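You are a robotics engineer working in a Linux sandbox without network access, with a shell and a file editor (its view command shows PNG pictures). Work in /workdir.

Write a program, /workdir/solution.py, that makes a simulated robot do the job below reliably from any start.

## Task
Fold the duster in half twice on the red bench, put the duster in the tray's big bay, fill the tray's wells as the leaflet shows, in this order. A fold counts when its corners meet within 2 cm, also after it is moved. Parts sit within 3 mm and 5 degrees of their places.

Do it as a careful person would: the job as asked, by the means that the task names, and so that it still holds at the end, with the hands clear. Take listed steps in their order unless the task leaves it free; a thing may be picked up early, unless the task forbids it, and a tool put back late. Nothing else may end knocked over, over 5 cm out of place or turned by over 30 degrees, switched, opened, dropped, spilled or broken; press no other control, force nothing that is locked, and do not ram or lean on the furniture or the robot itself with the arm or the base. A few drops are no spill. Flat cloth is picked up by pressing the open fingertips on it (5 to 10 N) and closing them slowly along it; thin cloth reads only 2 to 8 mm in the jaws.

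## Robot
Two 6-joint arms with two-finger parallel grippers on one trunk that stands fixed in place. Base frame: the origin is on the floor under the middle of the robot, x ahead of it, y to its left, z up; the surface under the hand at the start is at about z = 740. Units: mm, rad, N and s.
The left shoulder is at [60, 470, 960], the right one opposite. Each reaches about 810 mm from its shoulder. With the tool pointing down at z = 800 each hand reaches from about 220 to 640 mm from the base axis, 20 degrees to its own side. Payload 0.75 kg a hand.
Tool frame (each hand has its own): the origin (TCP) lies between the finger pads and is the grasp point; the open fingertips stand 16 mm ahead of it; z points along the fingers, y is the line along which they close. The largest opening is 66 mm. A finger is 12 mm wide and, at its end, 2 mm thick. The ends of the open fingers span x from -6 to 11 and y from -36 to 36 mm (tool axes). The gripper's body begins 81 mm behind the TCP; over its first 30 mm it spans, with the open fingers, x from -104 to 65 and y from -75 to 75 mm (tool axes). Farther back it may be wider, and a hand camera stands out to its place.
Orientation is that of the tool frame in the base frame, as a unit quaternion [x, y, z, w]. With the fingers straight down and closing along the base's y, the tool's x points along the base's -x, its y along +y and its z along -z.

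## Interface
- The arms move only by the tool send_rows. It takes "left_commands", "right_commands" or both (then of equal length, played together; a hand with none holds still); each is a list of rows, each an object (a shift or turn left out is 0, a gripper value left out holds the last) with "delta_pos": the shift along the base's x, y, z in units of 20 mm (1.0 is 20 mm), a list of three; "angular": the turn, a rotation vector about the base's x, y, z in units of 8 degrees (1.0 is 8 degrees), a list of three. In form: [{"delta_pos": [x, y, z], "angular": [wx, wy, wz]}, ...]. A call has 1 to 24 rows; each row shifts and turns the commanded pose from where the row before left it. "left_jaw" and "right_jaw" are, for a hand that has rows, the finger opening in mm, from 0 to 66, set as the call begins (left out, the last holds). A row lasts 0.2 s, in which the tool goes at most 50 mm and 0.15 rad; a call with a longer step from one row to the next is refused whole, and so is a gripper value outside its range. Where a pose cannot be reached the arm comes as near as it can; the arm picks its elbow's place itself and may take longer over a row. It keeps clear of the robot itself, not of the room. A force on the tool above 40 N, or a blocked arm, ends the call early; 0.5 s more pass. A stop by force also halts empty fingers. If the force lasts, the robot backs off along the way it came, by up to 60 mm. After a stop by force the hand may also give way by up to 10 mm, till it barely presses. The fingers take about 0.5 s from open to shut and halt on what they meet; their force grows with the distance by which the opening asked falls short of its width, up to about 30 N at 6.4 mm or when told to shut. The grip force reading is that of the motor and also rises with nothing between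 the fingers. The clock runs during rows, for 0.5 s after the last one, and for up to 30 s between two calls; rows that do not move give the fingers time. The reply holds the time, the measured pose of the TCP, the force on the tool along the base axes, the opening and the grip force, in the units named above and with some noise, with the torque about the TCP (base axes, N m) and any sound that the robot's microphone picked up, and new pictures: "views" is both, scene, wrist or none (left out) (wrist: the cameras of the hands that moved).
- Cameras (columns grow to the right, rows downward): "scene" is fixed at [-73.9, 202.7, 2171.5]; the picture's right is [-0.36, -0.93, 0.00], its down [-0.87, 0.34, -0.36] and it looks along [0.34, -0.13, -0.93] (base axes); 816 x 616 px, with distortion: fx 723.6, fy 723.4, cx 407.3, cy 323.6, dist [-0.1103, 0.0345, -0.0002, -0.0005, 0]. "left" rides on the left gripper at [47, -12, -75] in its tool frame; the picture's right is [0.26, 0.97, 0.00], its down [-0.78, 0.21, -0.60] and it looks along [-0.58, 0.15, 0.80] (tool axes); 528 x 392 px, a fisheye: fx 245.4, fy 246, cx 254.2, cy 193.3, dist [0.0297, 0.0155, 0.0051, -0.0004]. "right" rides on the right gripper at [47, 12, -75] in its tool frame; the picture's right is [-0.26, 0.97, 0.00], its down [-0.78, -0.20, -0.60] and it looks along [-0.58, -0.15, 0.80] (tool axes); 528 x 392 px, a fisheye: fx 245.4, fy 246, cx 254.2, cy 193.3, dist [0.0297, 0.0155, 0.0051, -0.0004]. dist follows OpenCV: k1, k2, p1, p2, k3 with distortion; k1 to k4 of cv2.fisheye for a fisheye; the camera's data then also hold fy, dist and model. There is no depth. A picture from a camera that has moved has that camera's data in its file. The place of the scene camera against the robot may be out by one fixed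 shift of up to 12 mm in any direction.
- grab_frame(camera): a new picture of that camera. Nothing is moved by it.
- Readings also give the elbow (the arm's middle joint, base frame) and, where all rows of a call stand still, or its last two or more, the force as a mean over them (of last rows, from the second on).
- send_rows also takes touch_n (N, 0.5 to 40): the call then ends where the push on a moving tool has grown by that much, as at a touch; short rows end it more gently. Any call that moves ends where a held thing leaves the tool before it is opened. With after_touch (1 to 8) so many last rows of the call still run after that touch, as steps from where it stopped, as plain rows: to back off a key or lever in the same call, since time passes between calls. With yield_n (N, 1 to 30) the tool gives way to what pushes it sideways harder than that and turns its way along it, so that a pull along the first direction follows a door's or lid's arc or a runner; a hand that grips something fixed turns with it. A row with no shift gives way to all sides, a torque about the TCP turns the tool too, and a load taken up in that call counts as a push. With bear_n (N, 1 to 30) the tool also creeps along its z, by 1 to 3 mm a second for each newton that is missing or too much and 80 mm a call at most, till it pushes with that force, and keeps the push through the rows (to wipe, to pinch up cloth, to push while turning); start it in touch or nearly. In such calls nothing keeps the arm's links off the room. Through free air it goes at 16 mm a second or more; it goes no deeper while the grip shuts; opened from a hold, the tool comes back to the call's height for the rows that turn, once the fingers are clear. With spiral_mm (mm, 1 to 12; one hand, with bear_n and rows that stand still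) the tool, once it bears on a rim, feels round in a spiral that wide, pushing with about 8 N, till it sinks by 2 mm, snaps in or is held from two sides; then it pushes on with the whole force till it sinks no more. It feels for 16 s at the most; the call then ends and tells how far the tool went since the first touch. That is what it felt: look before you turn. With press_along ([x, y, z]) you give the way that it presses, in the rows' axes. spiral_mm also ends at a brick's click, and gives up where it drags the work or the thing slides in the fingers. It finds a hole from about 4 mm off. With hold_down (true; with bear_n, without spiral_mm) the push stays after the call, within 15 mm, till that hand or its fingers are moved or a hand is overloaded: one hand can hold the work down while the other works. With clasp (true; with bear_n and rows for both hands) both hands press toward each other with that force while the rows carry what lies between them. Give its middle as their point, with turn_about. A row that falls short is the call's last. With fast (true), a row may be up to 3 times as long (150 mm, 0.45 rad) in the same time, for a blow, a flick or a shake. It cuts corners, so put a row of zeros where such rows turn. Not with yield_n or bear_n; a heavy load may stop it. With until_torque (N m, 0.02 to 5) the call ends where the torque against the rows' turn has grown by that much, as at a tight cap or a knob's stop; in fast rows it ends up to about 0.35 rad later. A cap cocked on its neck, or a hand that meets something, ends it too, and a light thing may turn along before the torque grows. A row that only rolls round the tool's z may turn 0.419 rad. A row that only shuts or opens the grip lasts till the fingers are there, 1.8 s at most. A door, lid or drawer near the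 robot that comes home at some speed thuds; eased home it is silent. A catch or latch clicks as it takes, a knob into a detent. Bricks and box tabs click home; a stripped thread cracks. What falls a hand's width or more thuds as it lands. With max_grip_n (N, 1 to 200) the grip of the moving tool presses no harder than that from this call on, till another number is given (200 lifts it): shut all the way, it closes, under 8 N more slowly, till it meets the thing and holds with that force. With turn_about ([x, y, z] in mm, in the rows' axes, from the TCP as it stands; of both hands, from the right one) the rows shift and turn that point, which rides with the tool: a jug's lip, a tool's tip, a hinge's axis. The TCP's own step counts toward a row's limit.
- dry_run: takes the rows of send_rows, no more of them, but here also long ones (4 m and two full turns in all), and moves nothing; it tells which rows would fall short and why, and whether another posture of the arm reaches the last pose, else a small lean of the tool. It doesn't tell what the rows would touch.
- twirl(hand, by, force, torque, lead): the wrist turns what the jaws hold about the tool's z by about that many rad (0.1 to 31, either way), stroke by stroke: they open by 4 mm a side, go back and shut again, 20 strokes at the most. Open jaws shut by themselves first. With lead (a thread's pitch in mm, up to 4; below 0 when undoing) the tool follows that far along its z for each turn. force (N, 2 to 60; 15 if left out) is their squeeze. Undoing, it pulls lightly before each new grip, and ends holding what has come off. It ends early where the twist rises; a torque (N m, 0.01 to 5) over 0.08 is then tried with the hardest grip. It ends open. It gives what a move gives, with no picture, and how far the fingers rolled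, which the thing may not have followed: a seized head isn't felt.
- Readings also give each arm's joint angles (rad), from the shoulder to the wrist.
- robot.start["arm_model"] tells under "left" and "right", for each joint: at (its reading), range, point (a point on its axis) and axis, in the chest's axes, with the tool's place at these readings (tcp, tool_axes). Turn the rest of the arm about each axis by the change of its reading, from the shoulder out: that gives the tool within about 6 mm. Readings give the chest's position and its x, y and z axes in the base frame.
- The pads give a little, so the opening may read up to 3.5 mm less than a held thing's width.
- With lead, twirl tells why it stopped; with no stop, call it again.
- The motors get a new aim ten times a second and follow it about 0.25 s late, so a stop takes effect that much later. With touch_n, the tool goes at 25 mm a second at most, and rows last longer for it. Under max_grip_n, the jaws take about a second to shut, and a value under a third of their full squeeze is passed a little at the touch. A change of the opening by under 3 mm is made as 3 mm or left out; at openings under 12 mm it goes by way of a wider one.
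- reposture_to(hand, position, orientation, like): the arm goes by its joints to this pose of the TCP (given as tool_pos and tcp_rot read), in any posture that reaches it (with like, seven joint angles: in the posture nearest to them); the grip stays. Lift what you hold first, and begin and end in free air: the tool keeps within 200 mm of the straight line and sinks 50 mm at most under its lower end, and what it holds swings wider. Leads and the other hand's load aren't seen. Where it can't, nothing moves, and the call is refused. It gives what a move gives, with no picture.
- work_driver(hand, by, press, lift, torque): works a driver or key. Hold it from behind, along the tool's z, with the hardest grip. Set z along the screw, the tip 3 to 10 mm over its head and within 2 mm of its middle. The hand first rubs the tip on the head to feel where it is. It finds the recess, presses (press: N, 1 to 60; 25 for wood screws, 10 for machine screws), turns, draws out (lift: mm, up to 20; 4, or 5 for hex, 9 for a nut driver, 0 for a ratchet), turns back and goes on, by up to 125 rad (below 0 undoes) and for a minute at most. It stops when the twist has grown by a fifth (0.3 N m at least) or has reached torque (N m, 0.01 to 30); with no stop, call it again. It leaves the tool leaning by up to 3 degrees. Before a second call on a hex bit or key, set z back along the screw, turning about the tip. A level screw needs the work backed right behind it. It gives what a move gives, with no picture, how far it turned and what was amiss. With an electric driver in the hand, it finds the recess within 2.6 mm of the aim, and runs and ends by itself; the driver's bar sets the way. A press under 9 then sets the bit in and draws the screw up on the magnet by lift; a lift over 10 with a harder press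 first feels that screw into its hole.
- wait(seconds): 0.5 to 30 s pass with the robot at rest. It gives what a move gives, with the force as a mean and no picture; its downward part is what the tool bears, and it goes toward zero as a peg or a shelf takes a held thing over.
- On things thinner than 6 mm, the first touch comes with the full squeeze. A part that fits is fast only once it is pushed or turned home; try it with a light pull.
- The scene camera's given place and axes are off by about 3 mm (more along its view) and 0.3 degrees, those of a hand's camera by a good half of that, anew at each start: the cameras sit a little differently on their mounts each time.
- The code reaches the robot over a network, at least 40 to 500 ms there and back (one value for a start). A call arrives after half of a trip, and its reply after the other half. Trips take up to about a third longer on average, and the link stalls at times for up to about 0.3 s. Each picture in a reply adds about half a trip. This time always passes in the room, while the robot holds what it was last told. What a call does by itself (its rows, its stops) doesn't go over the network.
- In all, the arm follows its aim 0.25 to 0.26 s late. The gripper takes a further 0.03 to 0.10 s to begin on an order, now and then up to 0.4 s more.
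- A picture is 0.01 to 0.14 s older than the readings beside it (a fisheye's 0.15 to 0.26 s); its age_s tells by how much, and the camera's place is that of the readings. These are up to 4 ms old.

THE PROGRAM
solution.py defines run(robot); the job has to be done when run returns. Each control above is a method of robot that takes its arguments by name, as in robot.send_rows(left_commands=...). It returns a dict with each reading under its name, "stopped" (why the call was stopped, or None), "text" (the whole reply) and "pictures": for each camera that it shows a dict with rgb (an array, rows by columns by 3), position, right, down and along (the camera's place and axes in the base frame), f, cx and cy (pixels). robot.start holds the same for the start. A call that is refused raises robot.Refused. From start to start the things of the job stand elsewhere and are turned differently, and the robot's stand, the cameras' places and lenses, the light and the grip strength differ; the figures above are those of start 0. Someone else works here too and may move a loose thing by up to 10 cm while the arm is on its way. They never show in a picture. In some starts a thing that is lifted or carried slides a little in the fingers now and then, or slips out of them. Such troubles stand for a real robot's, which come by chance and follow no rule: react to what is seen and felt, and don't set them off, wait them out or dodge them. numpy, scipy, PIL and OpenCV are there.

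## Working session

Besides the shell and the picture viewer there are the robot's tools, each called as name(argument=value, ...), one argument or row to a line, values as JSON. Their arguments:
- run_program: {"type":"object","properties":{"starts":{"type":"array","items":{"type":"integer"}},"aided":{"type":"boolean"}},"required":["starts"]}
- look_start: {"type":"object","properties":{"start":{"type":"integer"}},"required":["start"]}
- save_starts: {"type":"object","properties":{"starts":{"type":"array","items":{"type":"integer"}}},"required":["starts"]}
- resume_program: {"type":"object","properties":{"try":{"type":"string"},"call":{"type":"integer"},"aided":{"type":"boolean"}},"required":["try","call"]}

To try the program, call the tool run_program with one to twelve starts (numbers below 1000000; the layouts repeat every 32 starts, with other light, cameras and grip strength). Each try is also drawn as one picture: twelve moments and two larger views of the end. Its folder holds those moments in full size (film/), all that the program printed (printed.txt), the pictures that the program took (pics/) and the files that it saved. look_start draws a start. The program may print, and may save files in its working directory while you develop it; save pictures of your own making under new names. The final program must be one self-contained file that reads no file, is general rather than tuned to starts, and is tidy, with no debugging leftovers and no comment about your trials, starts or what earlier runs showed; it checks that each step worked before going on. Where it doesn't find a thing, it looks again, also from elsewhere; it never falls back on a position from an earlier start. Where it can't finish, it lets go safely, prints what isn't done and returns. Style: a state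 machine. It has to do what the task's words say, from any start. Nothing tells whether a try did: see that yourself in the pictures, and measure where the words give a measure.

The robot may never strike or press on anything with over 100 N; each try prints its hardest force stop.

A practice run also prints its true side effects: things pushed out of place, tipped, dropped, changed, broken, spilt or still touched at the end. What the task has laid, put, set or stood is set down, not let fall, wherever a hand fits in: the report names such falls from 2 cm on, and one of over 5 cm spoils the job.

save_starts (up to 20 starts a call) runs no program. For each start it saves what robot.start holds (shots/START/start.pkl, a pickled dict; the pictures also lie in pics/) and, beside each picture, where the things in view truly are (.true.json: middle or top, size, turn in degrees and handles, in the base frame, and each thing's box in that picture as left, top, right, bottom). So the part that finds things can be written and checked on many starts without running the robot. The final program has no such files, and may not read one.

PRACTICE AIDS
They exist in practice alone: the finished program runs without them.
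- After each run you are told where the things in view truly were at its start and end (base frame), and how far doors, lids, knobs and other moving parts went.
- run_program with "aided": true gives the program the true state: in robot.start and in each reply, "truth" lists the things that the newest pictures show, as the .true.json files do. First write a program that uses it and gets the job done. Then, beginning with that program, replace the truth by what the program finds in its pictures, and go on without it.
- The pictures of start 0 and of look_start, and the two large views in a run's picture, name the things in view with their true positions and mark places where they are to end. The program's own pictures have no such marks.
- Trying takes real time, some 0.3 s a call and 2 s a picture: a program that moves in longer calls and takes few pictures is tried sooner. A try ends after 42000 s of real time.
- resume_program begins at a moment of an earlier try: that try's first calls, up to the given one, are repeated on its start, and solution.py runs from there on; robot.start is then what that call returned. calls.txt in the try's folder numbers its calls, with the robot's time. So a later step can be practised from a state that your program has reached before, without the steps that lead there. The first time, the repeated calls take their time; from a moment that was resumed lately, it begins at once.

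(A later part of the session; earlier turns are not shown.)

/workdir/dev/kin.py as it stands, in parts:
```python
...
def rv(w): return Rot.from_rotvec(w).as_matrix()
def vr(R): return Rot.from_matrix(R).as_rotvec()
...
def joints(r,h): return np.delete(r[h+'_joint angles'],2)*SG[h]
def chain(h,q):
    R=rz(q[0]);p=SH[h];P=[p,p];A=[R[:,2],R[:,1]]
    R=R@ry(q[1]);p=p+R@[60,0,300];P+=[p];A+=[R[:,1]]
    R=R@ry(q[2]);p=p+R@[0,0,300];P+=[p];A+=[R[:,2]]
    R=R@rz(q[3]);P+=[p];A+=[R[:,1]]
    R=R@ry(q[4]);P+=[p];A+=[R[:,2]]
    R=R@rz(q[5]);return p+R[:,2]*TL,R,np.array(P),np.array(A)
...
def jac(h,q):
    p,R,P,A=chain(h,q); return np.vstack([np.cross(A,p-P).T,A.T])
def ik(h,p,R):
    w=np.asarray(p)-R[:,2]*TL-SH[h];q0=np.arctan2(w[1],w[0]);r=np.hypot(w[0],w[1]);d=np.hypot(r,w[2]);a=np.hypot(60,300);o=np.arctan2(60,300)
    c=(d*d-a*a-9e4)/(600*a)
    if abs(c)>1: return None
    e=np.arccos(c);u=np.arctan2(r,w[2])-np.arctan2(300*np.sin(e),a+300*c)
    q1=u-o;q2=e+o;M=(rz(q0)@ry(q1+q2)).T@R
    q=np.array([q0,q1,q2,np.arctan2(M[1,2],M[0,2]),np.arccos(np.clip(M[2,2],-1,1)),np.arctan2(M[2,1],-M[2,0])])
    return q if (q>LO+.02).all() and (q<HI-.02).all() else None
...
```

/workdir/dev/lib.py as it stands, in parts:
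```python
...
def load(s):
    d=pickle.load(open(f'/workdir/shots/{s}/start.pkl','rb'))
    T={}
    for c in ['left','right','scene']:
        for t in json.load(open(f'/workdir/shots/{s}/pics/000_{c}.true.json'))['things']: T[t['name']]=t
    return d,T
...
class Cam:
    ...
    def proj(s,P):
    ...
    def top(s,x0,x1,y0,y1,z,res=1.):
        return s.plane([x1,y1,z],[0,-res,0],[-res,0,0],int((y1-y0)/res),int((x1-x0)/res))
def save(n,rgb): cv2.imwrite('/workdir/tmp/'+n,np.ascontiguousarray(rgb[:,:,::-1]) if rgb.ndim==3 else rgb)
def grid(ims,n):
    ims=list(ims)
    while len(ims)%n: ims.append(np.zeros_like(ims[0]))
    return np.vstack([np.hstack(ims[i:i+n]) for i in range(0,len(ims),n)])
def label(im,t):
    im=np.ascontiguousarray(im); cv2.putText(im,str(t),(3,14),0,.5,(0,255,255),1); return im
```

run_program(
  starts=[2,15,31],
)

```text
start 2: the program ran to its end; ended at 174 s after 45 calls; force stops 0; side effects: none; picture: runs/006_start2/film.png
truly, at the start (base frame, mm): duster middle [424.0, 24.0, 756.0], its own corners [[374.0, 139.0, 741.0], [428.0, 52.0, 741.0], [540.0, -75.0, 741.0], [369.0, -31.0, 741.0]], 28% lying open; red bench top [590.0, 0.0, 740.0], turned -90.0 degrees; tray's big bay top [531.0, -305.0, 748.0], turned -90.0 degrees; oil bottle middle [562.0, 277.0, 785.0], turned 127.0 degrees; beeswax tin middle [434.0, 355.0, 758.0], turned -161.0 degrees; soap bottle middle [307.0, 137.0, 785.0], turned 36.0 degrees; black filler stick middle [438.0, 263.0, 768.0], turned -83.0 degrees; red filler stick middle [629.0, 354.0, 768.0], turned 22.0 degrees; cream filler stick middle [547.0, 397.0, 768.0], turned 122.0 degrees; cork rubber middle [761.0, 399.0, 765.0], turned -66.0 degrees; wooden kit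 tray middle [468.0, -305.0, 756.0], turned -90.0 degrees
truly, at the end (base frame, mm): duster middle [424.0, 24.0, 756.0], its own corners [[374.0, 139.0, 741.0], [428.0, 52.0, 741.0], [540.0, -75.0, 741.0], [369.0, -31.0, 741.0]], 28% lying open; red bench top [590.0, 0.0, 740.0], turned -90.0 degrees; tray's big bay top [531.0, -305.0, 748.0], turned -90.0 degrees; oil bottle middle [562.0, 277.0, 785.0], turned 127.0 degrees; beeswax tin middle [434.0, 355.0, 758.0], turned -161.0 degrees; soap bottle middle [307.0, 137.0, 785.0], turned 36.0 degrees; black filler stick middle [438.0, 263.0, 768.0], turned -83.0 degrees; red filler stick middle [629.0, 354.0, 768.0], turned 22.0 degrees; cream filler stick middle [547.0, 397.0, 768.0], turned 122.0 degrees; cork rubber middle [761.0, 399.0, 765.0], turned -66.0 degrees; wooden kit tray middle [468.0, -305.0, 756.0], turned -90.0 degrees; kit leaflet middle [794.0, -348.0, 873.0], turned -98.0 degrees

start 15: the program ran to its end; ended at 180 s after 45 calls; force stops 0; side effects: none; picture: runs/006_start15/film.png
truly, at the start (base frame, mm): duster middle [456.0, 40.0, 757.0], its own corners [[419.0, 146.0, 741.0], [447.0, 49.0, 741.0], [510.0, -114.0, 741.0], [407.0, 86.0, 743.0]], 27% lying open; red bench top [590.0, 0.0, 740.0], turned -90.0 degrees; tray's big bay top [531.0, -305.0, 748.0], turned -90.0 degrees; oil bottle middle [726.0, 278.0, 785.0], turned 133.0 degrees; beeswax tin middle [312.0, 276.0, 758.0], turned 134.0 degrees; soap bottle middle [534.0, 452.0, 785.0], turned -15.0 degrees; black filler stick middle [645.0, 395.0, 768.0], turned -81.0 degrees; red filler stick middle [324.0, 357.0, 768.0], turned 19.0 degrees; cream filler stick middle [486.0, 330.0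, 768.0], turned -73.0 degrees; cork rubber middle [452.0, 254.0, 765.0], turned -163.0 degrees; wooden kit tray middle [468.0, -305.0, 756.0], turned -90.0 degrees
truly, at the end (base frame, mm): duster middle [456.0, 40.0, 757.0], its own corners [[419.0, 146.0, 741.0], [447.0, 49.0, 741.0], [510.0, -114.0, 741.0], [407.0, 86.0, 743.0]], 27% lying open; red bench top [590.0, 0.0, 740.0], turned -90.0 degrees; tray's big bay top [531.0, -305.0, 748.0], turned -90.0 degrees; oil bottle middle [726.0, 278.0, 785.0], turned 133.0 degrees; beeswax tin middle [312.0, 276.0, 758.0], turned 134.0 degrees; soap bottle middle [534.0, 452.0, 785.0], turned -15.0 degrees; black filler stick middle [645.0, 395.0, 768.0], turned -81.0 degrees; red filler stick middle [324.0, 357.0, 768.0], turned 19.0 degrees; cream filler stick middle [486.0, 330.0, 768.0], turned -73.0 degrees; cork rubber middle [452.0, 254.0, 765.0], turned -163.0 degrees; wooden kit tray middle [468.0, -305.0, 756.0], turned -90.0 degrees; kit leaflet middle [808.0, -279.0, 873.0], turned -92.0 degrees

start 31: the program ran to its end; ended at 165 s after 45 calls; force stops 0; side effects: none; picture: runs/006_start31/film.png
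truly, at the start (base frame, mm): duster middle [525.0, 76.0, 756.0], its own corners [[525.0, 192.0, 741.0], [533.0, 78.0, 740.0], [546.0, -70.0, 741.0], [521.0, 134.0, 769.0]], 23% lying open; red bench top [590.0, 0.0, 740.0], turned -90.0 degrees; tray's big bay top [531.0, -305.0, 748.0], turned -90.0 degrees; oil bottle middle [384.0, 300.0, 785.0], turned -99.0 degrees; beeswax tin middle [427.0, 388.0, 758.0], turned 97.0 degrees; soap bottle middle [688.0, 347.0, 785.0], turned 161.0 degrees; black filler stick middle [495.0, 274.0, 768.0], turned 59.0 degrees; red filler stick middle [649.0, 449.0, 768.0], turned -146.0 degrees; cream filler stick middle [322.0, 144.0, 768.0], turned -42.0 degrees; cork rubber middle [500.0, 356.0, 765.0], turned -11.0 degrees; wooden kit tray middle [468.0, -305.0, 756.0], turned -90.0 degrees
truly, at the end (base frame, mm): duster middle [525.0, 76.0, 756.0], its own corners [[525.0, 192.0, 741.0], [533.0, 78.0, 740.0], [546.0, -70.0, 741.0], [521.0, 134.0, 769.0]], 23% lying open; red bench top [590.0, 0.0, 740.0], turned -90.0 degrees; tray's big bay top [531.0, -305.0, 748.0], turned -90.0 degrees; oil bottle middle [384.0, 300.0, 785.0], turned -99.0 degrees; beeswax tin middle [427.0, 388.0, 758.0], turned 97.0 degrees; soap bottle middle [688.0, 347.0, 785.0], turned 161.0 degrees; black filler stick middle [495.0, 274.0, 768.0], turned 59.0 degrees; red filler stick middle [649.0, 449.0, 768.0], turned -146.0 degrees; cream filler stick middle [322.0, 144.0, 768.0], turned -42.0 degrees; cork rubber middle [500.0, 356.0, 765.0], turned -11.0 degrees; wooden kit tray middle [468.0, -305.0, 756.0], turned -90.0 degrees; kit leaflet middle [809.0, -240.0, 873.0], turned -87.0 degrees
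```

```bash
ls /workdir/runs; df -h /workdir | tail -1; du -sh /workdir/runs
```

```text
003_start2
004_start2
005_start2
006_start15
006_start2
006_start31
/dev/vda        252G  1.8G   80G   3% /
282M	/workdir/runs
```

```bash
cd /workdir/dev; cat > a1.py <<'E'
from kin import *;from lib import *
np.set_printoptions(suppress=True,linewidth=160,precision=4)
for s in (2,15,31):
  L=pickle.load(open(f'../runs/006_start{s}/log.pkl','rb'))
  for h in ('left','right'):
    E=[];D=[];T=[];Q=[]
    for (c0,r0),(c,r) in zip(L,L[1:]):
        qc=ik(h,*c[h]);q=ik(h,np.array(r[h+'_tool_pos']),Rot.from_quat(r[h+'_tcp_rot']).as_matrix())
        if q is None: continue
        E.append(qc-q);D.append(np.sign(qc-joints(r0,h)))
        J=jac(h,q);J[:3]/=1000
        T.append(J.T@np.r_[r[h+'_mean force'],r[h+'_torque']]);Q.append(q)
    E,D,T=map(np.array,(E,D,T))
    print(s,h)
    o=[]
    for j in range(6):
        A=np.c_[D[:,j],np.ones(len(E))];x=np.linalg.lstsq(A,E[:,j],rcond=None)[0]
        B=np.c_[T[:,j],np.ones(len(E))];y=np.linalg.lstsq(B,E[:,j],rcond=None)[0]
        o.append([*x*1e3,(A@x-E[:,j]).std()*1e3,1/y[0],y[1]*1e3,(B@y-E[:,j]).std()*1e3])
    print(np.array(o).T.round(1))
E
python3 a1.py
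```

```text
2 left
[[   2.7   10.9    1.8    0.7   -0.    -3.2]
 [  -2.    -9.     6.3   12.7  -13.4   -4. ]
 [   6.3   19.8   34.7   12.4   21.9   11.5]
 [-891.7  172.9 -319.2  -29.6  616.4   12.9]
 [  -2.2  -12.8    7.    12.7  -13.7   -3.9]
 [   6.8   22.3   34.2   12.2   21.8   11.7]]
2 right
[[  -0.1   12.     9.5   -0.4    4.8   -2.3]
 [   5.    -2.5   -5.3   -9.6   -4.9   13.2]
 [   8.2    9.5   12.8   22.3   16.1   23. ]
 [ 241.7  163.5 -183.6   26.9  244.6   -3.6]
 [   4.9   -4.7   -3.1   -9.4   -6.9   13.3]
 [   8.2   15.    13.    22.1   16.3   21.9]]
15 left
[[   2.6    7.4   -3.5    1.6   -0.7   -3. ]
 [  -0.5   -9.8    9.3   11.9  -15.4   -1. ]
 [   5.9   17.9   29.6   10.8   17.5    9.6]
 [-138.6   95.4 -349.1  -34.1  621.9   85.3]
 [  -0.6  -13.9    9.8   11.9  -15.4   -0.7]
 [   6.4   18.8   29.4   10.7   17.5   10. ]]
15 right
[[    0.8    12.     10.3     0.1     3.8    -2.9]
 [    6.9    -2.4    -3.3   -10.2    -6.1    16.6]
 [    9.6    10.1    14.3    24.1    17.1    26.1]
 [-2361.    189.3  -197.8    58.8   314.2    12.2]
 [    6.9    -4.3    -1.3   -10.1    -7.7    16.4]
 [    9.6    15.4    15.2    24.1    17.2    26.1]]
31 left
[[     1.7     11.5      4.6      1.3      2.6     -3.2]
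 [    -2.9     -1.1     -5.      13.7     -9.9     -6.5]
 [     6.      11.1     19.1     11.8     17.2     11.4]
 [   622.5 256444.6   -286.1    -29.6    292.      63.4]
 [    -3.      -2.3     -4.4     14.     -11.1     -6.4]
 [     6.2     15.9     18.8     11.6     17.      11.9]]
31 right
[[   -0.5    12.1     9.2     0.9     4.1    -4.6]
 [    6.     -1.8     1.1    -8.8   -10.8    13.9]
 [    9.5    10.7    14.4    27.1    16.6    27.1]
 [-3717.1   159.4  -214.6    14.2   352.5    -4.2]
 [    5.9    -4.2     3.1    -8.5   -12.4    13.9]
 [    9.5    15.8    14.6    26.4    16.8    26.9]]
```

```bash
cd /workdir/dev; cat > a1.py <<'E'
from kin import *;from lib import *
np.set_printoptions(suppress=True,linewidth=160,precision=1)
for s in (2,):
  L=pickle.load(open(f'../runs/006_start{s}/log.pkl','rb'))
  for h in ('left',):
    for (c0,r0),(c,r) in zip(L,L[1:]):
        R=Rot.from_quat(r[h+'_tcp_rot']).as_matrix();q=joints(r,h);J=jac(h,q);J[:3]/=1000
        print((r[h+'_tool_pos']-c[h][0]),np.degrees(vr(c[h][1].T@R)),J.T@np.r_[r[h+'_mean force'],r[h+'_torque']],np.sign(q-joints(r0,h))[:3])
E
python3 a1.py; cat ../runs/006_start2/printed.txt
```

```text
[-4.4 -2.3  3. ] [-0.1 -0.3  0.2] [-0.   0.5  2.1  0.   1.2  0. ] [1. 1. 1.]
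[-0.1  0.5 -2.6] [ 1.5  0.6 -0.3] [-0.  -0.1 -1.8  0.  -0.9 -0. ] [-1. -1.  1.]
[-3.2 -0.7 -0.5] [ 1.6 -0.4  0.3] [ 0.2  0.6  2.2 -0.1  1.5 -0. ] [ 1.  1. -1.]
[-0.8  0.5 -4.5] [-0.7  0.8  0.3] [-0.1  0.1 -1.7  0.1 -0.9  0. ] [-1. -1.  1.]
[-2.2  0.5  4.9] [ 0.8 -0.4 -0.3] [ 0.   0.3  1.9 -0.1  0.9 -0. ] [ 1.  1. -1.]
[-0.5  0.6 -5. ] [-1.6 -0.5  0. ] [-0.  -0.2 -2.2  0.  -1.3  0. ] [-1. -1.  1.]
[-1.9 -0.1  0.8] [ 0.9 -0.1 -0.1] [ 0.1  0.9  2.6  0.1  1.6 -0. ] [ 1.  1. -1.]
[ 1.3  1.6 -0.9] [ 1.7 -1.  -0.6] [ 0.1  0.7  1.1  0.   1.4 -0. ] [ 1.  1. -1.]
[ 0.5 -0.9 -2. ] [0.5 0.4 0.2] [ 0.  -0.3 -0.   0.   0.2  0. ] [1. 1. 1.]
[-0.6 -1.5 -2.7] [-0.6  0.6  0.3] [-0.2 -0.1 -1.8 -0.  -1.  -0. ] [ 1. -1.  1.]
[-1.4  1.6 -2.6] [-1.   0.1 -0. ] [ 0.   0.8  1.5 -0.   0.4  0. ] [-1. -1. -1.]
[ 1.3 -0.6  1.4] [ 2.  -0.4  0.2] [-0.3 -0.1 -1.7 -0.1 -0.9  0. ] [-1. -1.  1.]
[-1.8 -1.2 -1.2] [ 0.4 -0.2  0.4] [-0.1  0.8  2.4  0.1  1.6  0. ] [ 1.  1. -1.]
[ -1.9   1.5 -10. ] [ 1.7  1.1 -0.5] [ 0.1  0.1 -2.  -0.  -1.2 -0.1] [-1. -1.  1.]
[ 0.4  1.9 -0.2] [-0.7 -0.7  0.1] [0.1 0.6 1.5 0.1 0.7 0. ] [-1. -1. -1.]
[ 0.1 -0.9  1.5] [ 1.8 -0.6 -0.2] [-0.1 -0.2 -1.8 -0.1 -0.9  0. ] [ 1. -1.  1.]
[-1.3  2.  -0.3] [ 0.9 -0.2  0. ] [0.1 1.4 2.1 0.1 2.  0. ] [-1.  1. -1.]
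[-2.1 -1.7 -1.5] [ 1.9  0.3 -0.5] [ 0.  -0.1 -1.9 -0.1 -1.   0. ] [ 1. -1.  1.]
[-1.7 -0.4 -4.4] [ 2.4  0.3 -0.3] [ 0.1  0.8  0.8 -0.  -0.2  0. ] [-1. -1. -1.]
[-4.6  3.3  0.7] [ 0.9  0.2 -0.3] [-0.1  0.6  2.1  0.1  1.3  0. ] [-1.  1. -1.]
[-1.8 -1.4  0.5] [ 1.3 -0.6 -0.4] [-0.1  0.9  2.4 -0.1  1.7  0. ] [ 1.  1. -1.]
[  0.8  -1.4 -12.1] [ 2.2  1.1 -0. ] [-0.  -0.3 -2.3  0.  -1.6  0. ] [-1. -1.  1.]
[-2.3 -1.4 -6.1] [ 0.5  1.2 -0.1] [ 0.1 -0.  -2.  -0.  -1.2  0. ] [ 1. -1.  1.]
[-2.2  0.2 -0.3] [ 0.5 -0.1 -0.4] [ 0.1  0.8  2.3 -0.   1.4 -0. ] [-1.  1. -1.]
[ 2.6 -2.2 -8.5] [ 2.3  0.7 -0.4] [-0.  -0.2 -2.   0.1 -1.2 -0. ] [-1. -1.  1.]
[-4.4 -3.7  0.1] [0.4 0.4 0.4] [ 0.1  0.7  2.3 -0.   1.4  0. ] [ 1.  1. -1.]
[-1.3  0.1  0.9] [ 1.2 -0.2 -0.4] [ 0.   0.5  2.   0.1  1.2 -0. ] [-1. -1. -1.]
[-0.1 -3.6 -2.4] [ 2.6 -0.3 -0.2] [-0.2 -0.1 -1.9 -0.  -1.1 -0. ] [ 1. -1.  1.]
[-0.4  0.7 -5.1] [ 0.6  1.3 -0.3] [ 0.3  0.4 -0.5  0.1 -0.5 -0. ] [-1. -1. -1.]
[ 1.9 -2.3  1.3] [-0.1 -0.1  0.2] [ 0.  -0.1 -1.7 -0.1 -1.1  0.1] [ 1. -1.  1.]
[-5.  -1.5  2.2] [ 1.3 -0.8 -0.8] [-0.1  0.3  1.9  0.   1.1 -0. ] [-1.  1. -1.]
[-1.6 -3.5 -4.9] [ 1.2  1.  -0.3] [ 0.2 -0.  -1.9 -0.1 -1.1  0. ] [ 1. -1.  1.]
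[-1.7 -1.  -1.5] [ 0.8  0.1 -0.2] [0.1 1.2 2.6 0.  1.9 0. ] [-1.  1. -1.]
[ -0.6  -2.8 -22.3] [1.3 3.  0. ] [0.1 1.4 0.8 0.1 0.1 0. ] [ 1. -1.  1.]
[ -2.6  -1.5 -10. ] [ 1.1  1.6 -0.1] [ 0.1 -0.1 -2.1  0.  -1.3 -0.1] [-1. -1.  1.]
[-6.1  0.1 -0.4] [ 0.7  0.3 -0.2] [-0.1  0.4  1.9  0.   1.2 -0. ] [-1.  1.  1.]
[ -1.7  -3.7 -15.1] [ 3.4  0.  -0.7] [-0.2  1.4  1.1  0.1  0.1  0. ] [ 1. -1. -1.]
[-1.5 -1.8  6.2] [ 0.6 -0.8  0.2] [ 0.2 -1.1 -1.4  0.1 -0.4 -0. ] [-1.  1.  1.]
[-4.7 -4.1  0.8] [ 0.1 -0.3  0.1] [-0.1  0.6  2.1 -0.1  1.3 -0. ] [ 1.  1. -1.]
[ 1.2 -2.7 -5.9] [ 1.4  1.3 -0.1] [-0.1 -0.1 -1.9  0.2 -1.1  0. ] [-1. -1.  1.]
[-4.5 -2.9  0.4] [ 1.7 -1.   0. ] [ 0.1  0.8  2.4 -0.1  1.2 -0.1] [ 1.  1. -1.]
[ -3.   -3.4 -10.2] [0.6 1.4 0.4] [-0.   0.1 -2.  -0.  -1.1  0. ] [ 1. -1.  1.]
[-0.8 -1.6  0.1] [ 1.3 -0.3 -0.2] [-0.   1.2  2.5 -0.   2.1  0. ] [-1.  1. -1.]
[ 1.2 -5.1 -1.3] [1.3 0.9 0.5] [-0.2 -0.  -1.8 -0.  -1.   0. ] [ 1. -1.  1.]
[-3.8 -2.6 -2. ] [ 1.1 -0.  -0.2] [-0.1  0.8  2.4 -0.   1.6 -0. ] [-1.  1. -1.]
```

```bash
cd /workdir/dev; cat > a1.py <<'E'
from kin import *;from lib import *
from scipy.optimize import least_squares
np.set_printoptions(suppress=True,linewidth=160,precision=1)
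def grav(h,q):
    p,R,P,A=chain(h,q);g=np.array([0,0,-1.])
    # levers
    com=P[4]+R[:,2]*90
    t=lambda j,c:np.cross(c-P[j],g)@A[j]/1000
    fa=(P[2]+P[3])/2;ua=(P[1]+P[2])/2
    return np.array([0,t(1,com)+t(1,fa)*.7+t(1,ua)*.8,t(2,com)+.7*t(2,fa),t(3,com),t(4,com),t(5,P[4]-R[:,0]*20)]),np.array([0,0,0,t(3,P[4]-R[:,0]*20),t(4,P[4]-R[:,0]*20),0])
for s in (2,15,31):
  L=pickle.load(open(f'../runs/006_start{s}/log.pkl','rb'))
  for h in ('left','right'):
    def f(x,show=False):
        E=[];D=[];G=[];G2=[];pq=joints(L[0][1],h);Q=[]
        for c,r in L[1:]:
            qc=ik(h,c[h][0]+x[:3],c[h][1]@rv(x[3:]/100));q=joints(r,h)
            if qc is None: qc=q
            E.append(qc-q);D.append(np.sign(qc-pq));pq=qc;g=grav(h,q);G.append(g[0]);G2.append(g[1]);Q.append(qc)
        E,D,G,G2,Q=map(np.array,(E,D,G,G2,Q));res=[];o=[]
        for j in range(6):
            A=np.c_[D[:,j],G[:,j],G2[:,j]];y=np.linalg.lstsq(A,E[:,j],rcond=None)[0];res.append((A@y-E[:,j])*1e3);o.append([*y*1e3,res[-1].std()])
        if show:
            print(s,h,x);print(np.array(o).T)
            if s==2 and h=='left':
                for i in np.argsort(Q[:,2])[:14]: print(Q[i,1:3]*100,E[i]*1e3,D[i,1:3])
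        return np.concatenate(res)
    x=least_squares(f,np.zeros(6),loss='soft_l1',f_scale=3,max_nfev=8,diff_step=None).x;f(x,True)
E
python3 a1.py
```

```text
2 left [ 0.7 -0.8  8.4  1.  -1.7 -0.3]
[[   2.2   17.2    9.     0.9    4.4    4. ]
 [   0.   -28.6  -30.4 -101.7  -47.9  -19.2]
 [   0.     0.     0.  -132.2  289.5    0. ]
 [   3.6   10.9   16.1    3.3    9.1    5.7]]
[94.4 30.7] [ -4.2 -27.7  20.6  -0.9 -12.    1.7] [ 1. -1.]
[102.8  31.2] [ -2.7  34.7 -99.7  -1.3  49.3  -5.5] [ 1. -1.]
[95.2 36. ] [  0.7 -40.6  41.5   1.  -25.4  -7. ] [1. 1.]
[67.7 65.5] [  0.1  -4.6 -23.7   4.5   9.2   0.8] [ 1. -1.]
[74.6 76.2] [  2.7  -8.1 -21.9   2.8  10.1   3.7] [ 1. -1.]
[56.1 92.9] [  3.4  -3.3 -25.6  -0.7  13.1   5.8] [ 1. -1.]
[ 41.  105.1] [  2.4 -46.  -21.2   2.7  -3.4  -1.4] [-1.  1.]
[ 64.2 111.9] [  5.4  -8.5 -19.1  -2.3   8.9   5. ] [ 1. -1.]
[ 53.  113.1] [  0.6  -8.  -19.2  -0.6   9.    3.8] [ 1. -1.]
[ 40.7 115.8] [  0.5  -1.2 -25.2   0.4  11.8 -13.2] [ 1. -1.]
[ 49.6 118.5] [  0.4  -6.7 -14.   -3.    6.2  -0.3] [ 1. -1.]
[ 42.1 120.3] [  2.2 -43.1  -7.1  -1.8   4.9   0.5] [-1.  1.]
[ 46.6 134.6] [  5.1   0.5 -28.9   6.7  14.2  -1.8] [ 1. -1.]
[ 27.8 135.2] [  2.1  -4.5 -19.9   0.5   3.1  -5.9] [ 1. -1.]
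2 right [ 0.1 -0.4  5.1 -1.5 -1.  -0.4]
[[   2.2   14.8    6.8    0.6    3.3    4.5]
 [   0.   -23.1  -13.  -122.2 -125.9  -22.1]
 [   0.     0.     0.     1.4 -166.3    0. ]
 [   2.8    8.6    6.8    4.6    5.3    5.3]]
15 left [ 0.8 -0.9  7.   0.7 -0.7 -0.3]
[[   1.9   14.9    5.4    1.     3.5    0.3]
 [   0.   -18.1  -35.6  -41.8  -53.6 -514.2]
 [   0.     0.     0.   490.8  529.8    0. ]
 [   4.3    7.4    8.3    3.9    5.5    5.3]]
15 right [ 0.6 -1.1  5.8 -1.6 -1.1 -0.4]
[[   3.1   14.9    7.3    1.1    2.6    5.1]
 [   0.   -24.2  -11.6  -88.4  -96.   -24.3]
 [   0.     0.     0.   -35.4 -173.8    0. ]
 [   3.1    7.8    6.4    5.     5.4    5.8]]
31 left [-1.8 -0.3  7.6  1.2 -1.5 -0.2]
[[   2.5   15.2    5.1    0.3    3.3    2.8]
 [   0.   -30.7  -14.7 -263.9  -77.6 -487.5]
 [   0.     0.     0.   -19.    76.1    0. ]
 [   3.7    7.2    6.9    3.5    3.7    5.6]]
31 right [ 1.1 -0.4  6.9 -1.7 -1.5 -0.4]
[[   2.5   15.7    7.2    1.5    2.7    3.9]
 [   0.   -23.6   -9.8  -22.5 -140.7  136. ]
 [   0.     0.     0.  -106.3 -366.4    0. ]
 [   2.3    8.5    7.3    3.9    5.7    4.3]]
```

```bash
cd /workdir/dev; cat > a2.py <<'E'
from lib import *
np.set_printoptions(suppress=True,linewidth=160,precision=2)
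ims=[]
for s in range(0,32,2):
    d,T=load(s)
    ims.append(label(cv2.resize(d['pictures']['right' if s%4 else 'left']['rgb'],None,fx=.75,fy=.75,interpolation=cv2.INTER_AREA),s))
save('a.png',grid(ims,4))
A=[]
for s in range(32):
    d,T=load(s);c=Cam(d['pictures']['scene']);o=np.array(T['red bench']['top'])
    im=c.top(o[0]-300,o[0]+300,o[1]-150,o[1]+600,740,4).reshape(-1,3).astype(float)+1
    l=np.log(im);a=l[:,0]-l[:,1];b=l[:,1]-l[:,2]
    m=(a>.3)&(abs(b)<.25);y=(b>.7)&(a<.35)
    t=np.array(T['wooden kit tray']['centre']);w=c.top(t[0],t[0]+130,t[1]-70,t[1]+70,748,4).reshape(-1,3).astype(float)+1;w=w[w[:,0]>w[:,2]*1.3]
    f=lambda v:[v[0],np.log(v[0]/v[1]),np.log(v[1]/v[2])]
    A.append(f(np.median(im[m],0))+f(np.median(im[y],0))+f(np.median(w,0)))
    p=d['pictures']['right']
    from kin import *
    R=Rot.from_quat(d['right_tcp_rot']).as_matrix()
    if s<6: print(R.T@(p['position']-d['right_tool_pos']),R.T@p['along'],R.T@p['right'],p['f'],p['cx'],p['cy'],p['rgb'].shape)
A=np.array(A);print(np.nanpercentile(A,[0,10,50,90,100],axis=0))
E
python3 a2.py
```

```text
[ 46.01  11.89 -75.98] [-0.58 -0.15  0.8 ] [-0.26  0.97  0.  ] 245.4 254.2 193.3 (392, 528, 3)
[ 45.96  12.24 -76.  ] [-0.58 -0.15  0.8 ] [-0.26  0.97  0.  ] 245.4 254.2 193.3 (392, 528, 3)
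[ 46.06  12.14 -75.85] [-0.58 -0.15  0.8 ] [-0.26  0.97  0.  ] 245.4 254.2 193.3 (392, 528, 3)
[ 45.98  11.98 -75.83] [-0.58 -0.15  0.8 ] [-0.26  0.97  0.  ] 245.4 254.2 193.3 (392, 528, 3)
[ 46.26  11.99 -75.92] [-0.58 -0.15  0.8 ] [-0.26  0.97 -0.  ] 245.4 254.2 193.3 (392, 528, 3)
[ 46.28  12.03 -75.91] [-0.58 -0.15  0.8 ] [-0.26  0.97  0.  ] 245.4 254.2 193.3 (392, 528, 3)
[[ 76.     0.37  -0.03  97.     0.11   0.87 115.     0.1    0.26]
 [ 79.2    0.38   0.   107.4    0.14   0.89 119.2    0.12   0.27]
 [ 94.5    0.43   0.02 132.5    0.17   0.93 144.5    0.16   0.31]
 [112.5    0.47   0.09 152.     0.21   0.99 166.3    0.2    0.36]
 [115.     0.49   0.1  172.     0.22   1.   175.     0.21   0.39]]
```

View /workdir/tmp/a.png

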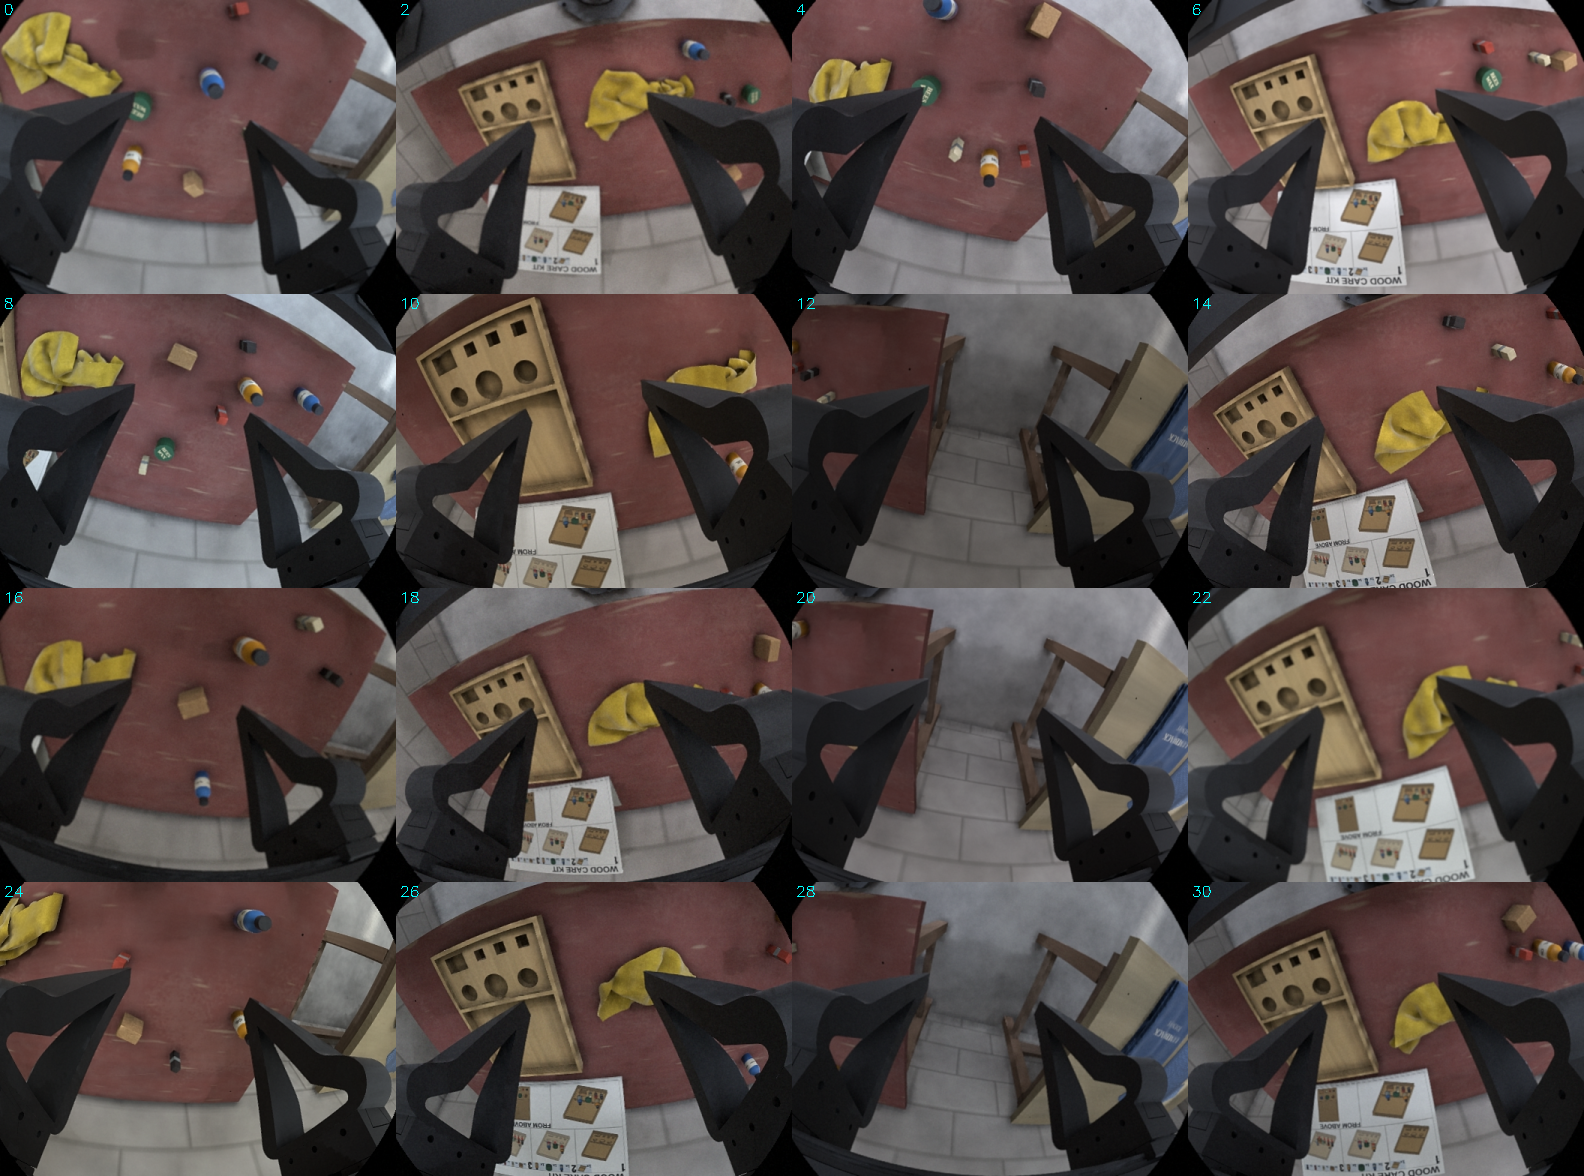

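```bash
cd /workdir/dev; cat > fit.py <<'E'
from kin import *;from lib import *
from scipy.optimize import least_squares
import copy
np.set_printoptions(suppress=True,linewidth=170,precision=2)
def seg(a,b,n,step=6,trim=2):
    a,b=np.array(a,float),np.array(b,float);L=np.linalg.norm(b-a);k=n[1] if isinstance(n,tuple) else None
    t=np.linspace(trim/L,1-trim/L,step)
    P=a+(b-a)*t[:,None];return np.stack([P,np.tile((b-a)/L,(len(t),1)),np.tile(n,(len(t),1))],1)
def rect(cx,cy,sx,sy,z,n,sign=1,trim=3):
    x0,x1,y0,y1=cx-sx/2,cx+sx/2,cy-sy/2,cy+sy/2
    return np.concatenate([seg([x0,y0,z],[x0,y1,z],[-sign,0,0],n,trim),seg([x1,y0,z],[x1,y1,z],[sign,0,0],n,trim),seg([x0,y0,z],[x1,y0,z],[0,-sign,0],n,trim),seg([x0,y1,z],[x1,y1,z],[0,sign,0],n,trim)])
def circ(cx,cy,d,z,n):
    a=np.arange(n)*2*np.pi/n;N=np.c_[np.cos(a),np.sin(a),0*a]
    return np.stack([N*d/2+[cx,cy,z],np.c_[-np.sin(a),np.cos(a),0*a],N],1)
G0=np.array([-81,68,38,52,-146,80,37,-6,20,-66,32,48,760,-42,-50,10.])
def traymodel(g):
    z=g[12]
    W=[circ(g[0],g[1],g[2],z,20),circ(g[0],0,g[3],z,24),circ(g[0],-g[1],g[2],z,20)]+[rect(g[4],g[i],g[8],g[8],z,4) for i in (5,6,7)]+[rect(g[4],g[9],g[10],g[11],z,7)]
    w=g[15]
    W+=[rect((178-w+g[13])/2,0,178-w-g[13],232-2*w,772,14,trim=8),rect((-178+w+g[14])/2,0,178-w+g[14],232-2*w,772,12,trim=8)]
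    return np.concatenate(W)
def outer(campos):
    E=rect(0,0,356,232,772,20,-1,8)
    side=((campos-E[:,0])*E[:,2]).sum(1)<0
    E[side,0,2]=740
    return E,side
def snap(c,F,E,reach,ok):
    u=c.proj(E[:,0]);t=c.proj(E[:,0]+E[:,1])-u;o=c.proj(E[:,0]+E[:,2])-u
    t/=np.linalg.norm(t,axis=1)[:,None];n=np.c_[t[:,1],-t[:,0]];n*=np.sign((n*o).sum(1))[:,None]
    s=np.arange(-reach-1.5,reach+1.6,.5);M=(u[:,None]+n[:,None]*s[None,:,None]).astype(np.float32)
    pr=sum(cv2.remap(F,*np.moveaxis((M+k*t[:,None]).astype(np.float32),2,0).copy(),cv2.INTER_CUBIC) for k in(-1.2,0,1.2))/3
    v=cv2.remap(ok,M[...,0].copy(),M[...,1].copy(),cv2.INTER_NEAREST)[:,2:-2]
    g=(pr[:,4:]-pr[:,:-4]);s=s[2:-2]
    i=np.argmax((g*v*np.exp(-.5*(s/reach)**2))[:,1:-1],1)+1;r=np.arange(len(i))
    a,b,d=g[r,i-1],g[r,i],g[r,i+1]
    off=s[i]+.25*np.clip((a-d)/np.minimum(a-2*b+d,-1e-6),-2,2)
    good=(v[r,i]>0)&(v[:,len(s)//2]>0)
    return u+n*off[:,None],n,b*good
def feats(c):
    im=cv2.GaussianBlur(c.rgb.astype(np.float32),(0,0),.7)
    return im.mean(2),im[...,0]-im[...,1],im[...,1]-.65*im[...,0]
def fingermask(L,h):
    m=np.max([cv2.blur(r['pictures'][h]['rgb'].astype(np.float32),(3,3))[...,0] for c,r in L],0)>75
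    m=cv2.erode(m.astype(np.uint8),np.ones((9,9)),borderValue=0);return m
def moved(c,x):
    d=copy.copy(c);d.p=c.p+x[:3];d.R=rv(x[3:]/200)@c.R;return d
def shift(E,o): E=E.copy();E[:,0,:2]+=o[:2];return E
def fitpose(c,ok,tray,bench,g=G0,reaches=(30,20,10,5,3,2,2)):
    Lm,red,wood=feats(c);x=np.zeros(6)
    for reach in reaches:
        d=moved(c,x)
        B=rect(bench[0],bench[1],680,1280,740,50,-1,10);B=B[((d.p-B[:,0])*B[:,2]).sum(1)>5]
        B=B[~((B[:,0,0]>bench[0]+60)&(B[:,0,1]<bench[1]+50))]
        O,side=outer(d.p-[*tray[:2],0]);O=shift(O,tray)
        sets=[(red,B,5,.5),(wood,O if reach>4 else O[~side],6,1)]
        if reach<=5: sets.append((Lm,shift(traymodel(g),tray),8,1))
        m=[(E,*snap(d,F,E,reach,ok),th,w) for F,E,th,w in sets]
        P=np.concatenate([E[s>th,0] for E,u,n,s,th,w in m]);U=np.concatenate([u[s>th] for E,u,n,s,th,w in m]);N=np.concatenate([n[s>th]*w for E,u,n,s,th,w in m])
        f=lambda x:np.r_[((moved(c,x).proj(P)-U)*N).sum(1),x/20]
        r=least_squares(f,x,loss='cauchy',f_scale=max(.4,reach/5),max_nfev=10);x=r.x
    cov=np.linalg.inv(r.jac.T@r.jac)
    return moved(c,x),m,(abs(r.fun)<.7).sum(),np.median(abs(r.fun)),np.sqrt(np.diag(cov)).max(),P
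if __name__=='__main__':
  out={}
  for s in (2,15,31):
    L=pickle.load(open(f'../runs/006_start{s}/log.pkl','rb'));d,T=load(s)
    for h in ('right','left'):
        ok=fingermask(L,h);ims=[];out[s,h]=[]
        for k,(cm,r) in enumerate(L):
            c=Cam(r['pictures'][h]);e,m,n,res,sd,P=fitpose(c,ok,np.array(T['wooden kit tray']['centre']),np.array(T['red bench']['top']))
            D=e.R@c.R.T;tcp=np.array(r[h+'_tool_pos']);Rt=Rot.from_quat(r[h+'_tcp_rot']).as_matrix()
            if s==2 and k<12: print(h,n,round(res,2),round(sd,1),e.p+D@(tcp-c.p)-tcp,np.degrees(vr(D)),Rt.T@np.degrees(vr(D)))
            if k<3:
                im=c.rgb.copy()
                for u in e.proj(P): cv2.circle(im,tuple(np.round(u).astype(int)),0,(0,255,0))
                ims.append(im)
            e.rgb=None;out[s,h].append((e,m,n,res,sd))
        if s==2: save(h+'.png',grid(ims,3))
  pickle.dump(out,open('poses.pkl','wb'))
  cv2.imwrite('../tmp/a.png',np.vstack([cv2.imread('../tmp/right.png'),cv2.imread('../tmp/left.png')]))
E
time python3 fit.py
```

```text
right 161 0.55 5.9 [-1.01 -0.66 -2.74] [-0.26 -1.48  3.99] [ 0.28 -1.52 -3.97]
right 185 0.31 2.1 [-1.51 -1.21 -3.46] [-1.34 -0.62  5.27] [ 1.51  1.34 -5.09]
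right 141 0.42 1.2 [ 1.22  0.22 -3.12] [-1.21 -0.64  4.51] [ 0.5  -1.03 -4.57]
right 162 0.55 1.3 [-0.29  0.88 -4.94] [-3.02 -1.26  5.31] [ 1.43 -0.2  -6.06]
right 161 0.4 1.3 [-2.34  0.04 -4.09] [-0.07 -0.35  4.72] [ 0.65 -2.04 -4.22]
right 122 0.27 1.2 [ 0.77 -2.74 -5.5 ] [-0.68 -0.52  5.07] [ 0.94 -0.86 -4.98]
right 133 0.6 1.3 [ 1.94  0.55 -1.31] [-0.57 -0.26  4.11] [-0.66 -0.9  -4.  ]
right 165 0.48 1.1 [-0.19 -1.01 -3.66] [-2.43 -1.25  5.38] [ 0.99  0.19 -5.94]
right 206 0.48 1.5 [ 0.66 -0.87 -4.96] [0.31 0.02 4.47] [ 1.3   0.92 -4.19]
right 135 0.49 2.5 [-4.53 -0.42 -3.24] [-0.15 -1.71  4.56] [-0.85 -1.99 -4.37]
right 178 0.41 1.3 [-0.32 -0.81 -3.95] [-2.08 -0.86  5.57] [ 1.03  1.17 -5.81]
right 144 0.72 1.7 [ 0.04 -0.48 -4.85] [-3.16 -0.8   5.24] [ 1.23  0.19 -6.04]
left 58 0.05 15.1 [ 7.7   7.02 -9.88] [ 3.05 -0.89 -4.28] [-3.09 -0.93  4.24]
left 53 0.08 28.8 [ 7.01  0.02 -3.86] [ 2.19  1.1  -4.53] [-2.44 -1.13  4.39]
left 79 0.44 13.1 [  5.87 -27.64 -14.87] [ 3.25 -2.13  0.69] [-3.14  2.39 -0.03]
left 82 0.08 7.7 [ 2.71 -9.22 -5.17] [ 4.06  0.96 -3.18] [-0.13  2.93  4.35]
left 49 0.07 21.1 [ 1.77 -4.76 -2.61] [ 4.01 -0.21 -4.63] [-1.79 -0.65  5.83]
left 49 0.13 20.9 [14.48  1.08 -2.05] [ 1.01  1.5  -3.66] [-1.84  2.13  2.95]
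left 52 0.08 20.8 [12.44  2.95  0.74] [ 2.19  0.45 -4.14] [-1.39 -2.57  3.69]
left 48 0.06 27.1 [-2.5  -3.85 -8.44] [ 3.12  0.23 -3.99] [-2.14  1.87  4.19]
left 264 0.25 4.0 [-8.48 -1.8  -8.16] [ 2.28  0.42 -2.  ] [0.69 2.49 1.65]
left 43 0.06 22.9 [ -1.37  -1.23 -11.74] [ 2.64  0.41 -2.81] [-2.83  0.55  2.6 ]
left 57 0.06 31.4 [ 8.82  2.35 -7.03] [ 2.56  1.39 -4.47] [-2.36 -0.74  4.73]
left 62 0.1 34.4 [ 9.52  7.53 -4.75] [ 2.43  0.68 -3.95] [-1.68 -0.78  4.3 ]
real	0m16.120s
user	0m15.153s
sys	0m1.113s
```

View /workdir/tmp/a.png

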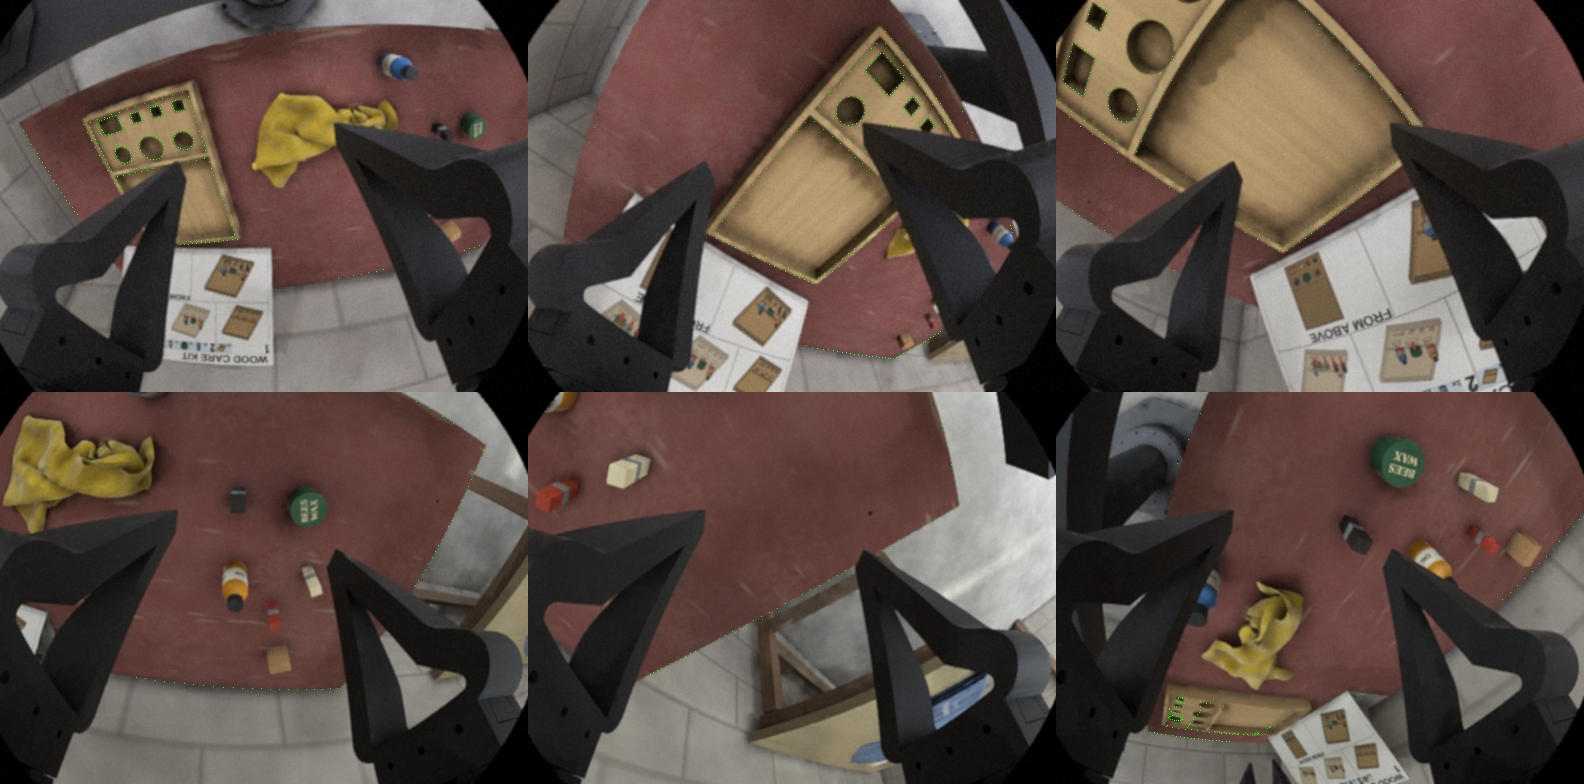

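```bash
cd /workdir/dev; cat > fit2.py <<'E'
from fit import *
g=G0.copy()
data=[]
for s in (2,15,31):
    L=pickle.load(open(f'../runs/006_start{s}/log.pkl','rb'));d,T=load(s);ok=fingermask(L,'right')
    for cm,r in L: data.append([Cam(r['pictures']['right']),ok,np.array(T['wooden kit tray']['centre']),np.array(T['red bench']['top'])])
for it in range(5):
    H=np.zeros((len(g),len(g)));b=np.zeros(len(g));R=[]
    for D in data:
        c,ok,tr,be=D
        e,m,n,res,sd,P=fitpose(c,ok,tr,be,g,(30,20,10,5,3,2) if it==0 else (3,2));D[0]=e;R.append(res)
        if sd>3: continue
        def f(x):
            o=[]
            for k,(E,u,nn,s,th,w) in enumerate(m):
                if k==2: E=shift(traymodel(g+x[6:]),tr)
                o.append(((moved(e,x[:6]).proj(E[s>th,0])-u[s>th])*nn[s>th]).sum(1))
            return np.concatenate(o)
        x=np.zeros(6+len(g));r=f(x);J=np.array([(f(x+.01*v)-r)/.01 for v in np.eye(len(x))]).T;w=1/(1+(r/.5)**2)
        A=J.T@(J*w[:,None]);B=J.T@(r*w);K=A[6:,:6]@np.linalg.inv(A[:6,:6]);H+=A[6:,6:]-K@A[:6,6:];b+=B[6:]-K@B[:6]
    g=g-1.4*np.linalg.solve(H,b);print(g,np.median(R))
np.save('g.npy',g)
E
time python3 fit2.py
```

```text
[ -79.28   67.74   36.65   48.64 -144.25   79.6    36.68   -6.17   18.98  -65.79   31.28   46.87  763.72  -43.2   -51.26    9.07] 0.43452727944916614
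[ -79.65   67.56   36.81   48.91 -144.39   79.39   36.66   -6.08   19.03  -65.56   31.26   46.98  764.31  -43.65  -51.77    8.78] 0.1932615830620244
[ -79.69   67.6    36.84   48.94 -144.47   79.47   36.72   -6.03   19.04  -65.58   31.3    47.02  764.27  -43.68  -51.82    8.72] 0.15074389825110496
[ -79.7    67.6    36.84   48.94 -144.47   79.47   36.73   -6.03   19.03  -65.59   31.3    47.03  764.28  -43.69  -51.82    8.71] 0.14686972821851768
[ -79.7    67.6    36.84   48.94 -144.47   79.47   36.73   -6.03   19.04  -65.59   31.3    47.03  764.28  -43.69  -51.82    8.7 ] 0.14765138209288073
real	0m28.914s
user	0m28.638s
sys	0m0.438s
```

```bash
cd /workdir/dev; sed -i 's/^G0=.*/G0=np.array([-79.7,67.6,36.84,48.94,-144.47,79.47,36.73,-6.03,19.04,-65.59,31.3,47.03,764.28,-43.69,-51.82,8.7])/' fit.py; python3 fit.py >/dev/null; cat > fit3.py <<'E'
from fit import *
out=pickle.load(open('poses.pkl','rb'))
def grav(h,q):
    p,R,P,A=chain(h,q);g=np.array([0,0,-1.])
    com=P[4]+R[:,2]*90-R[:,0]*10
    t=lambda j,c:np.cross(c-P[j],g)@A[j]/1000
    fa=(P[2]+P[3])/2;ua=(P[1]+P[2])/2
    return np.array([0,t(1,com)+t(1,fa)*.7+t(1,ua)*.8,t(2,com)+.7*t(2,fa),t(3,com),t(4,com),t(5,com)])
import matplotlib; matplotlib.use('Agg'); import matplotlib.pyplot as plt
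fig,ax=plt.subplots(3,6,figsize=(18,9))
for i,s in enumerate((2,15,31)):
    h='right';L=pickle.load(open(f'../runs/006_start{s}/log.pkl','rb'));X=[]
    for k,((cm,r),(e,m,n,res,sd)) in enumerate(zip(L,out[s,h])):
        if sd>2.5 or k==0: continue
        c=Cam(r['pictures'][h]);D=e.R@c.R.T;tcp=np.array(r[h+'_tool_pos']);q=joints(r,h)
        dq=np.linalg.solve(jac(h,q),np.r_[e.p+D@(tcp-c.p)-tcp,vr(D)])
        X.append([np.degrees(dq),grav(h,q),np.sign(q-joints(L[k-1][1],h)),q])
    X=np.array(X)
    for j in range(6): ax[i,j].scatter(X[:,1,j] if j else X[:,3,j],X[:,0,j],c=X[:,2,j],cmap='bwr');ax[i,j].grid()
plt.tight_layout();plt.savefig('../tmp/a.png',dpi=80)
E
python3 fit3.py
```

```text
Traceback (most recent call last):
  File "/workdir/dev/fit3.py", line 9, in <module>
    import matplotlib; matplotlib.use('Agg'); import matplotlib.pyplot as plt
    ^^^^^^^^^^^^^^^^^
ModuleNotFoundError: No module named 'matplotlib'
```

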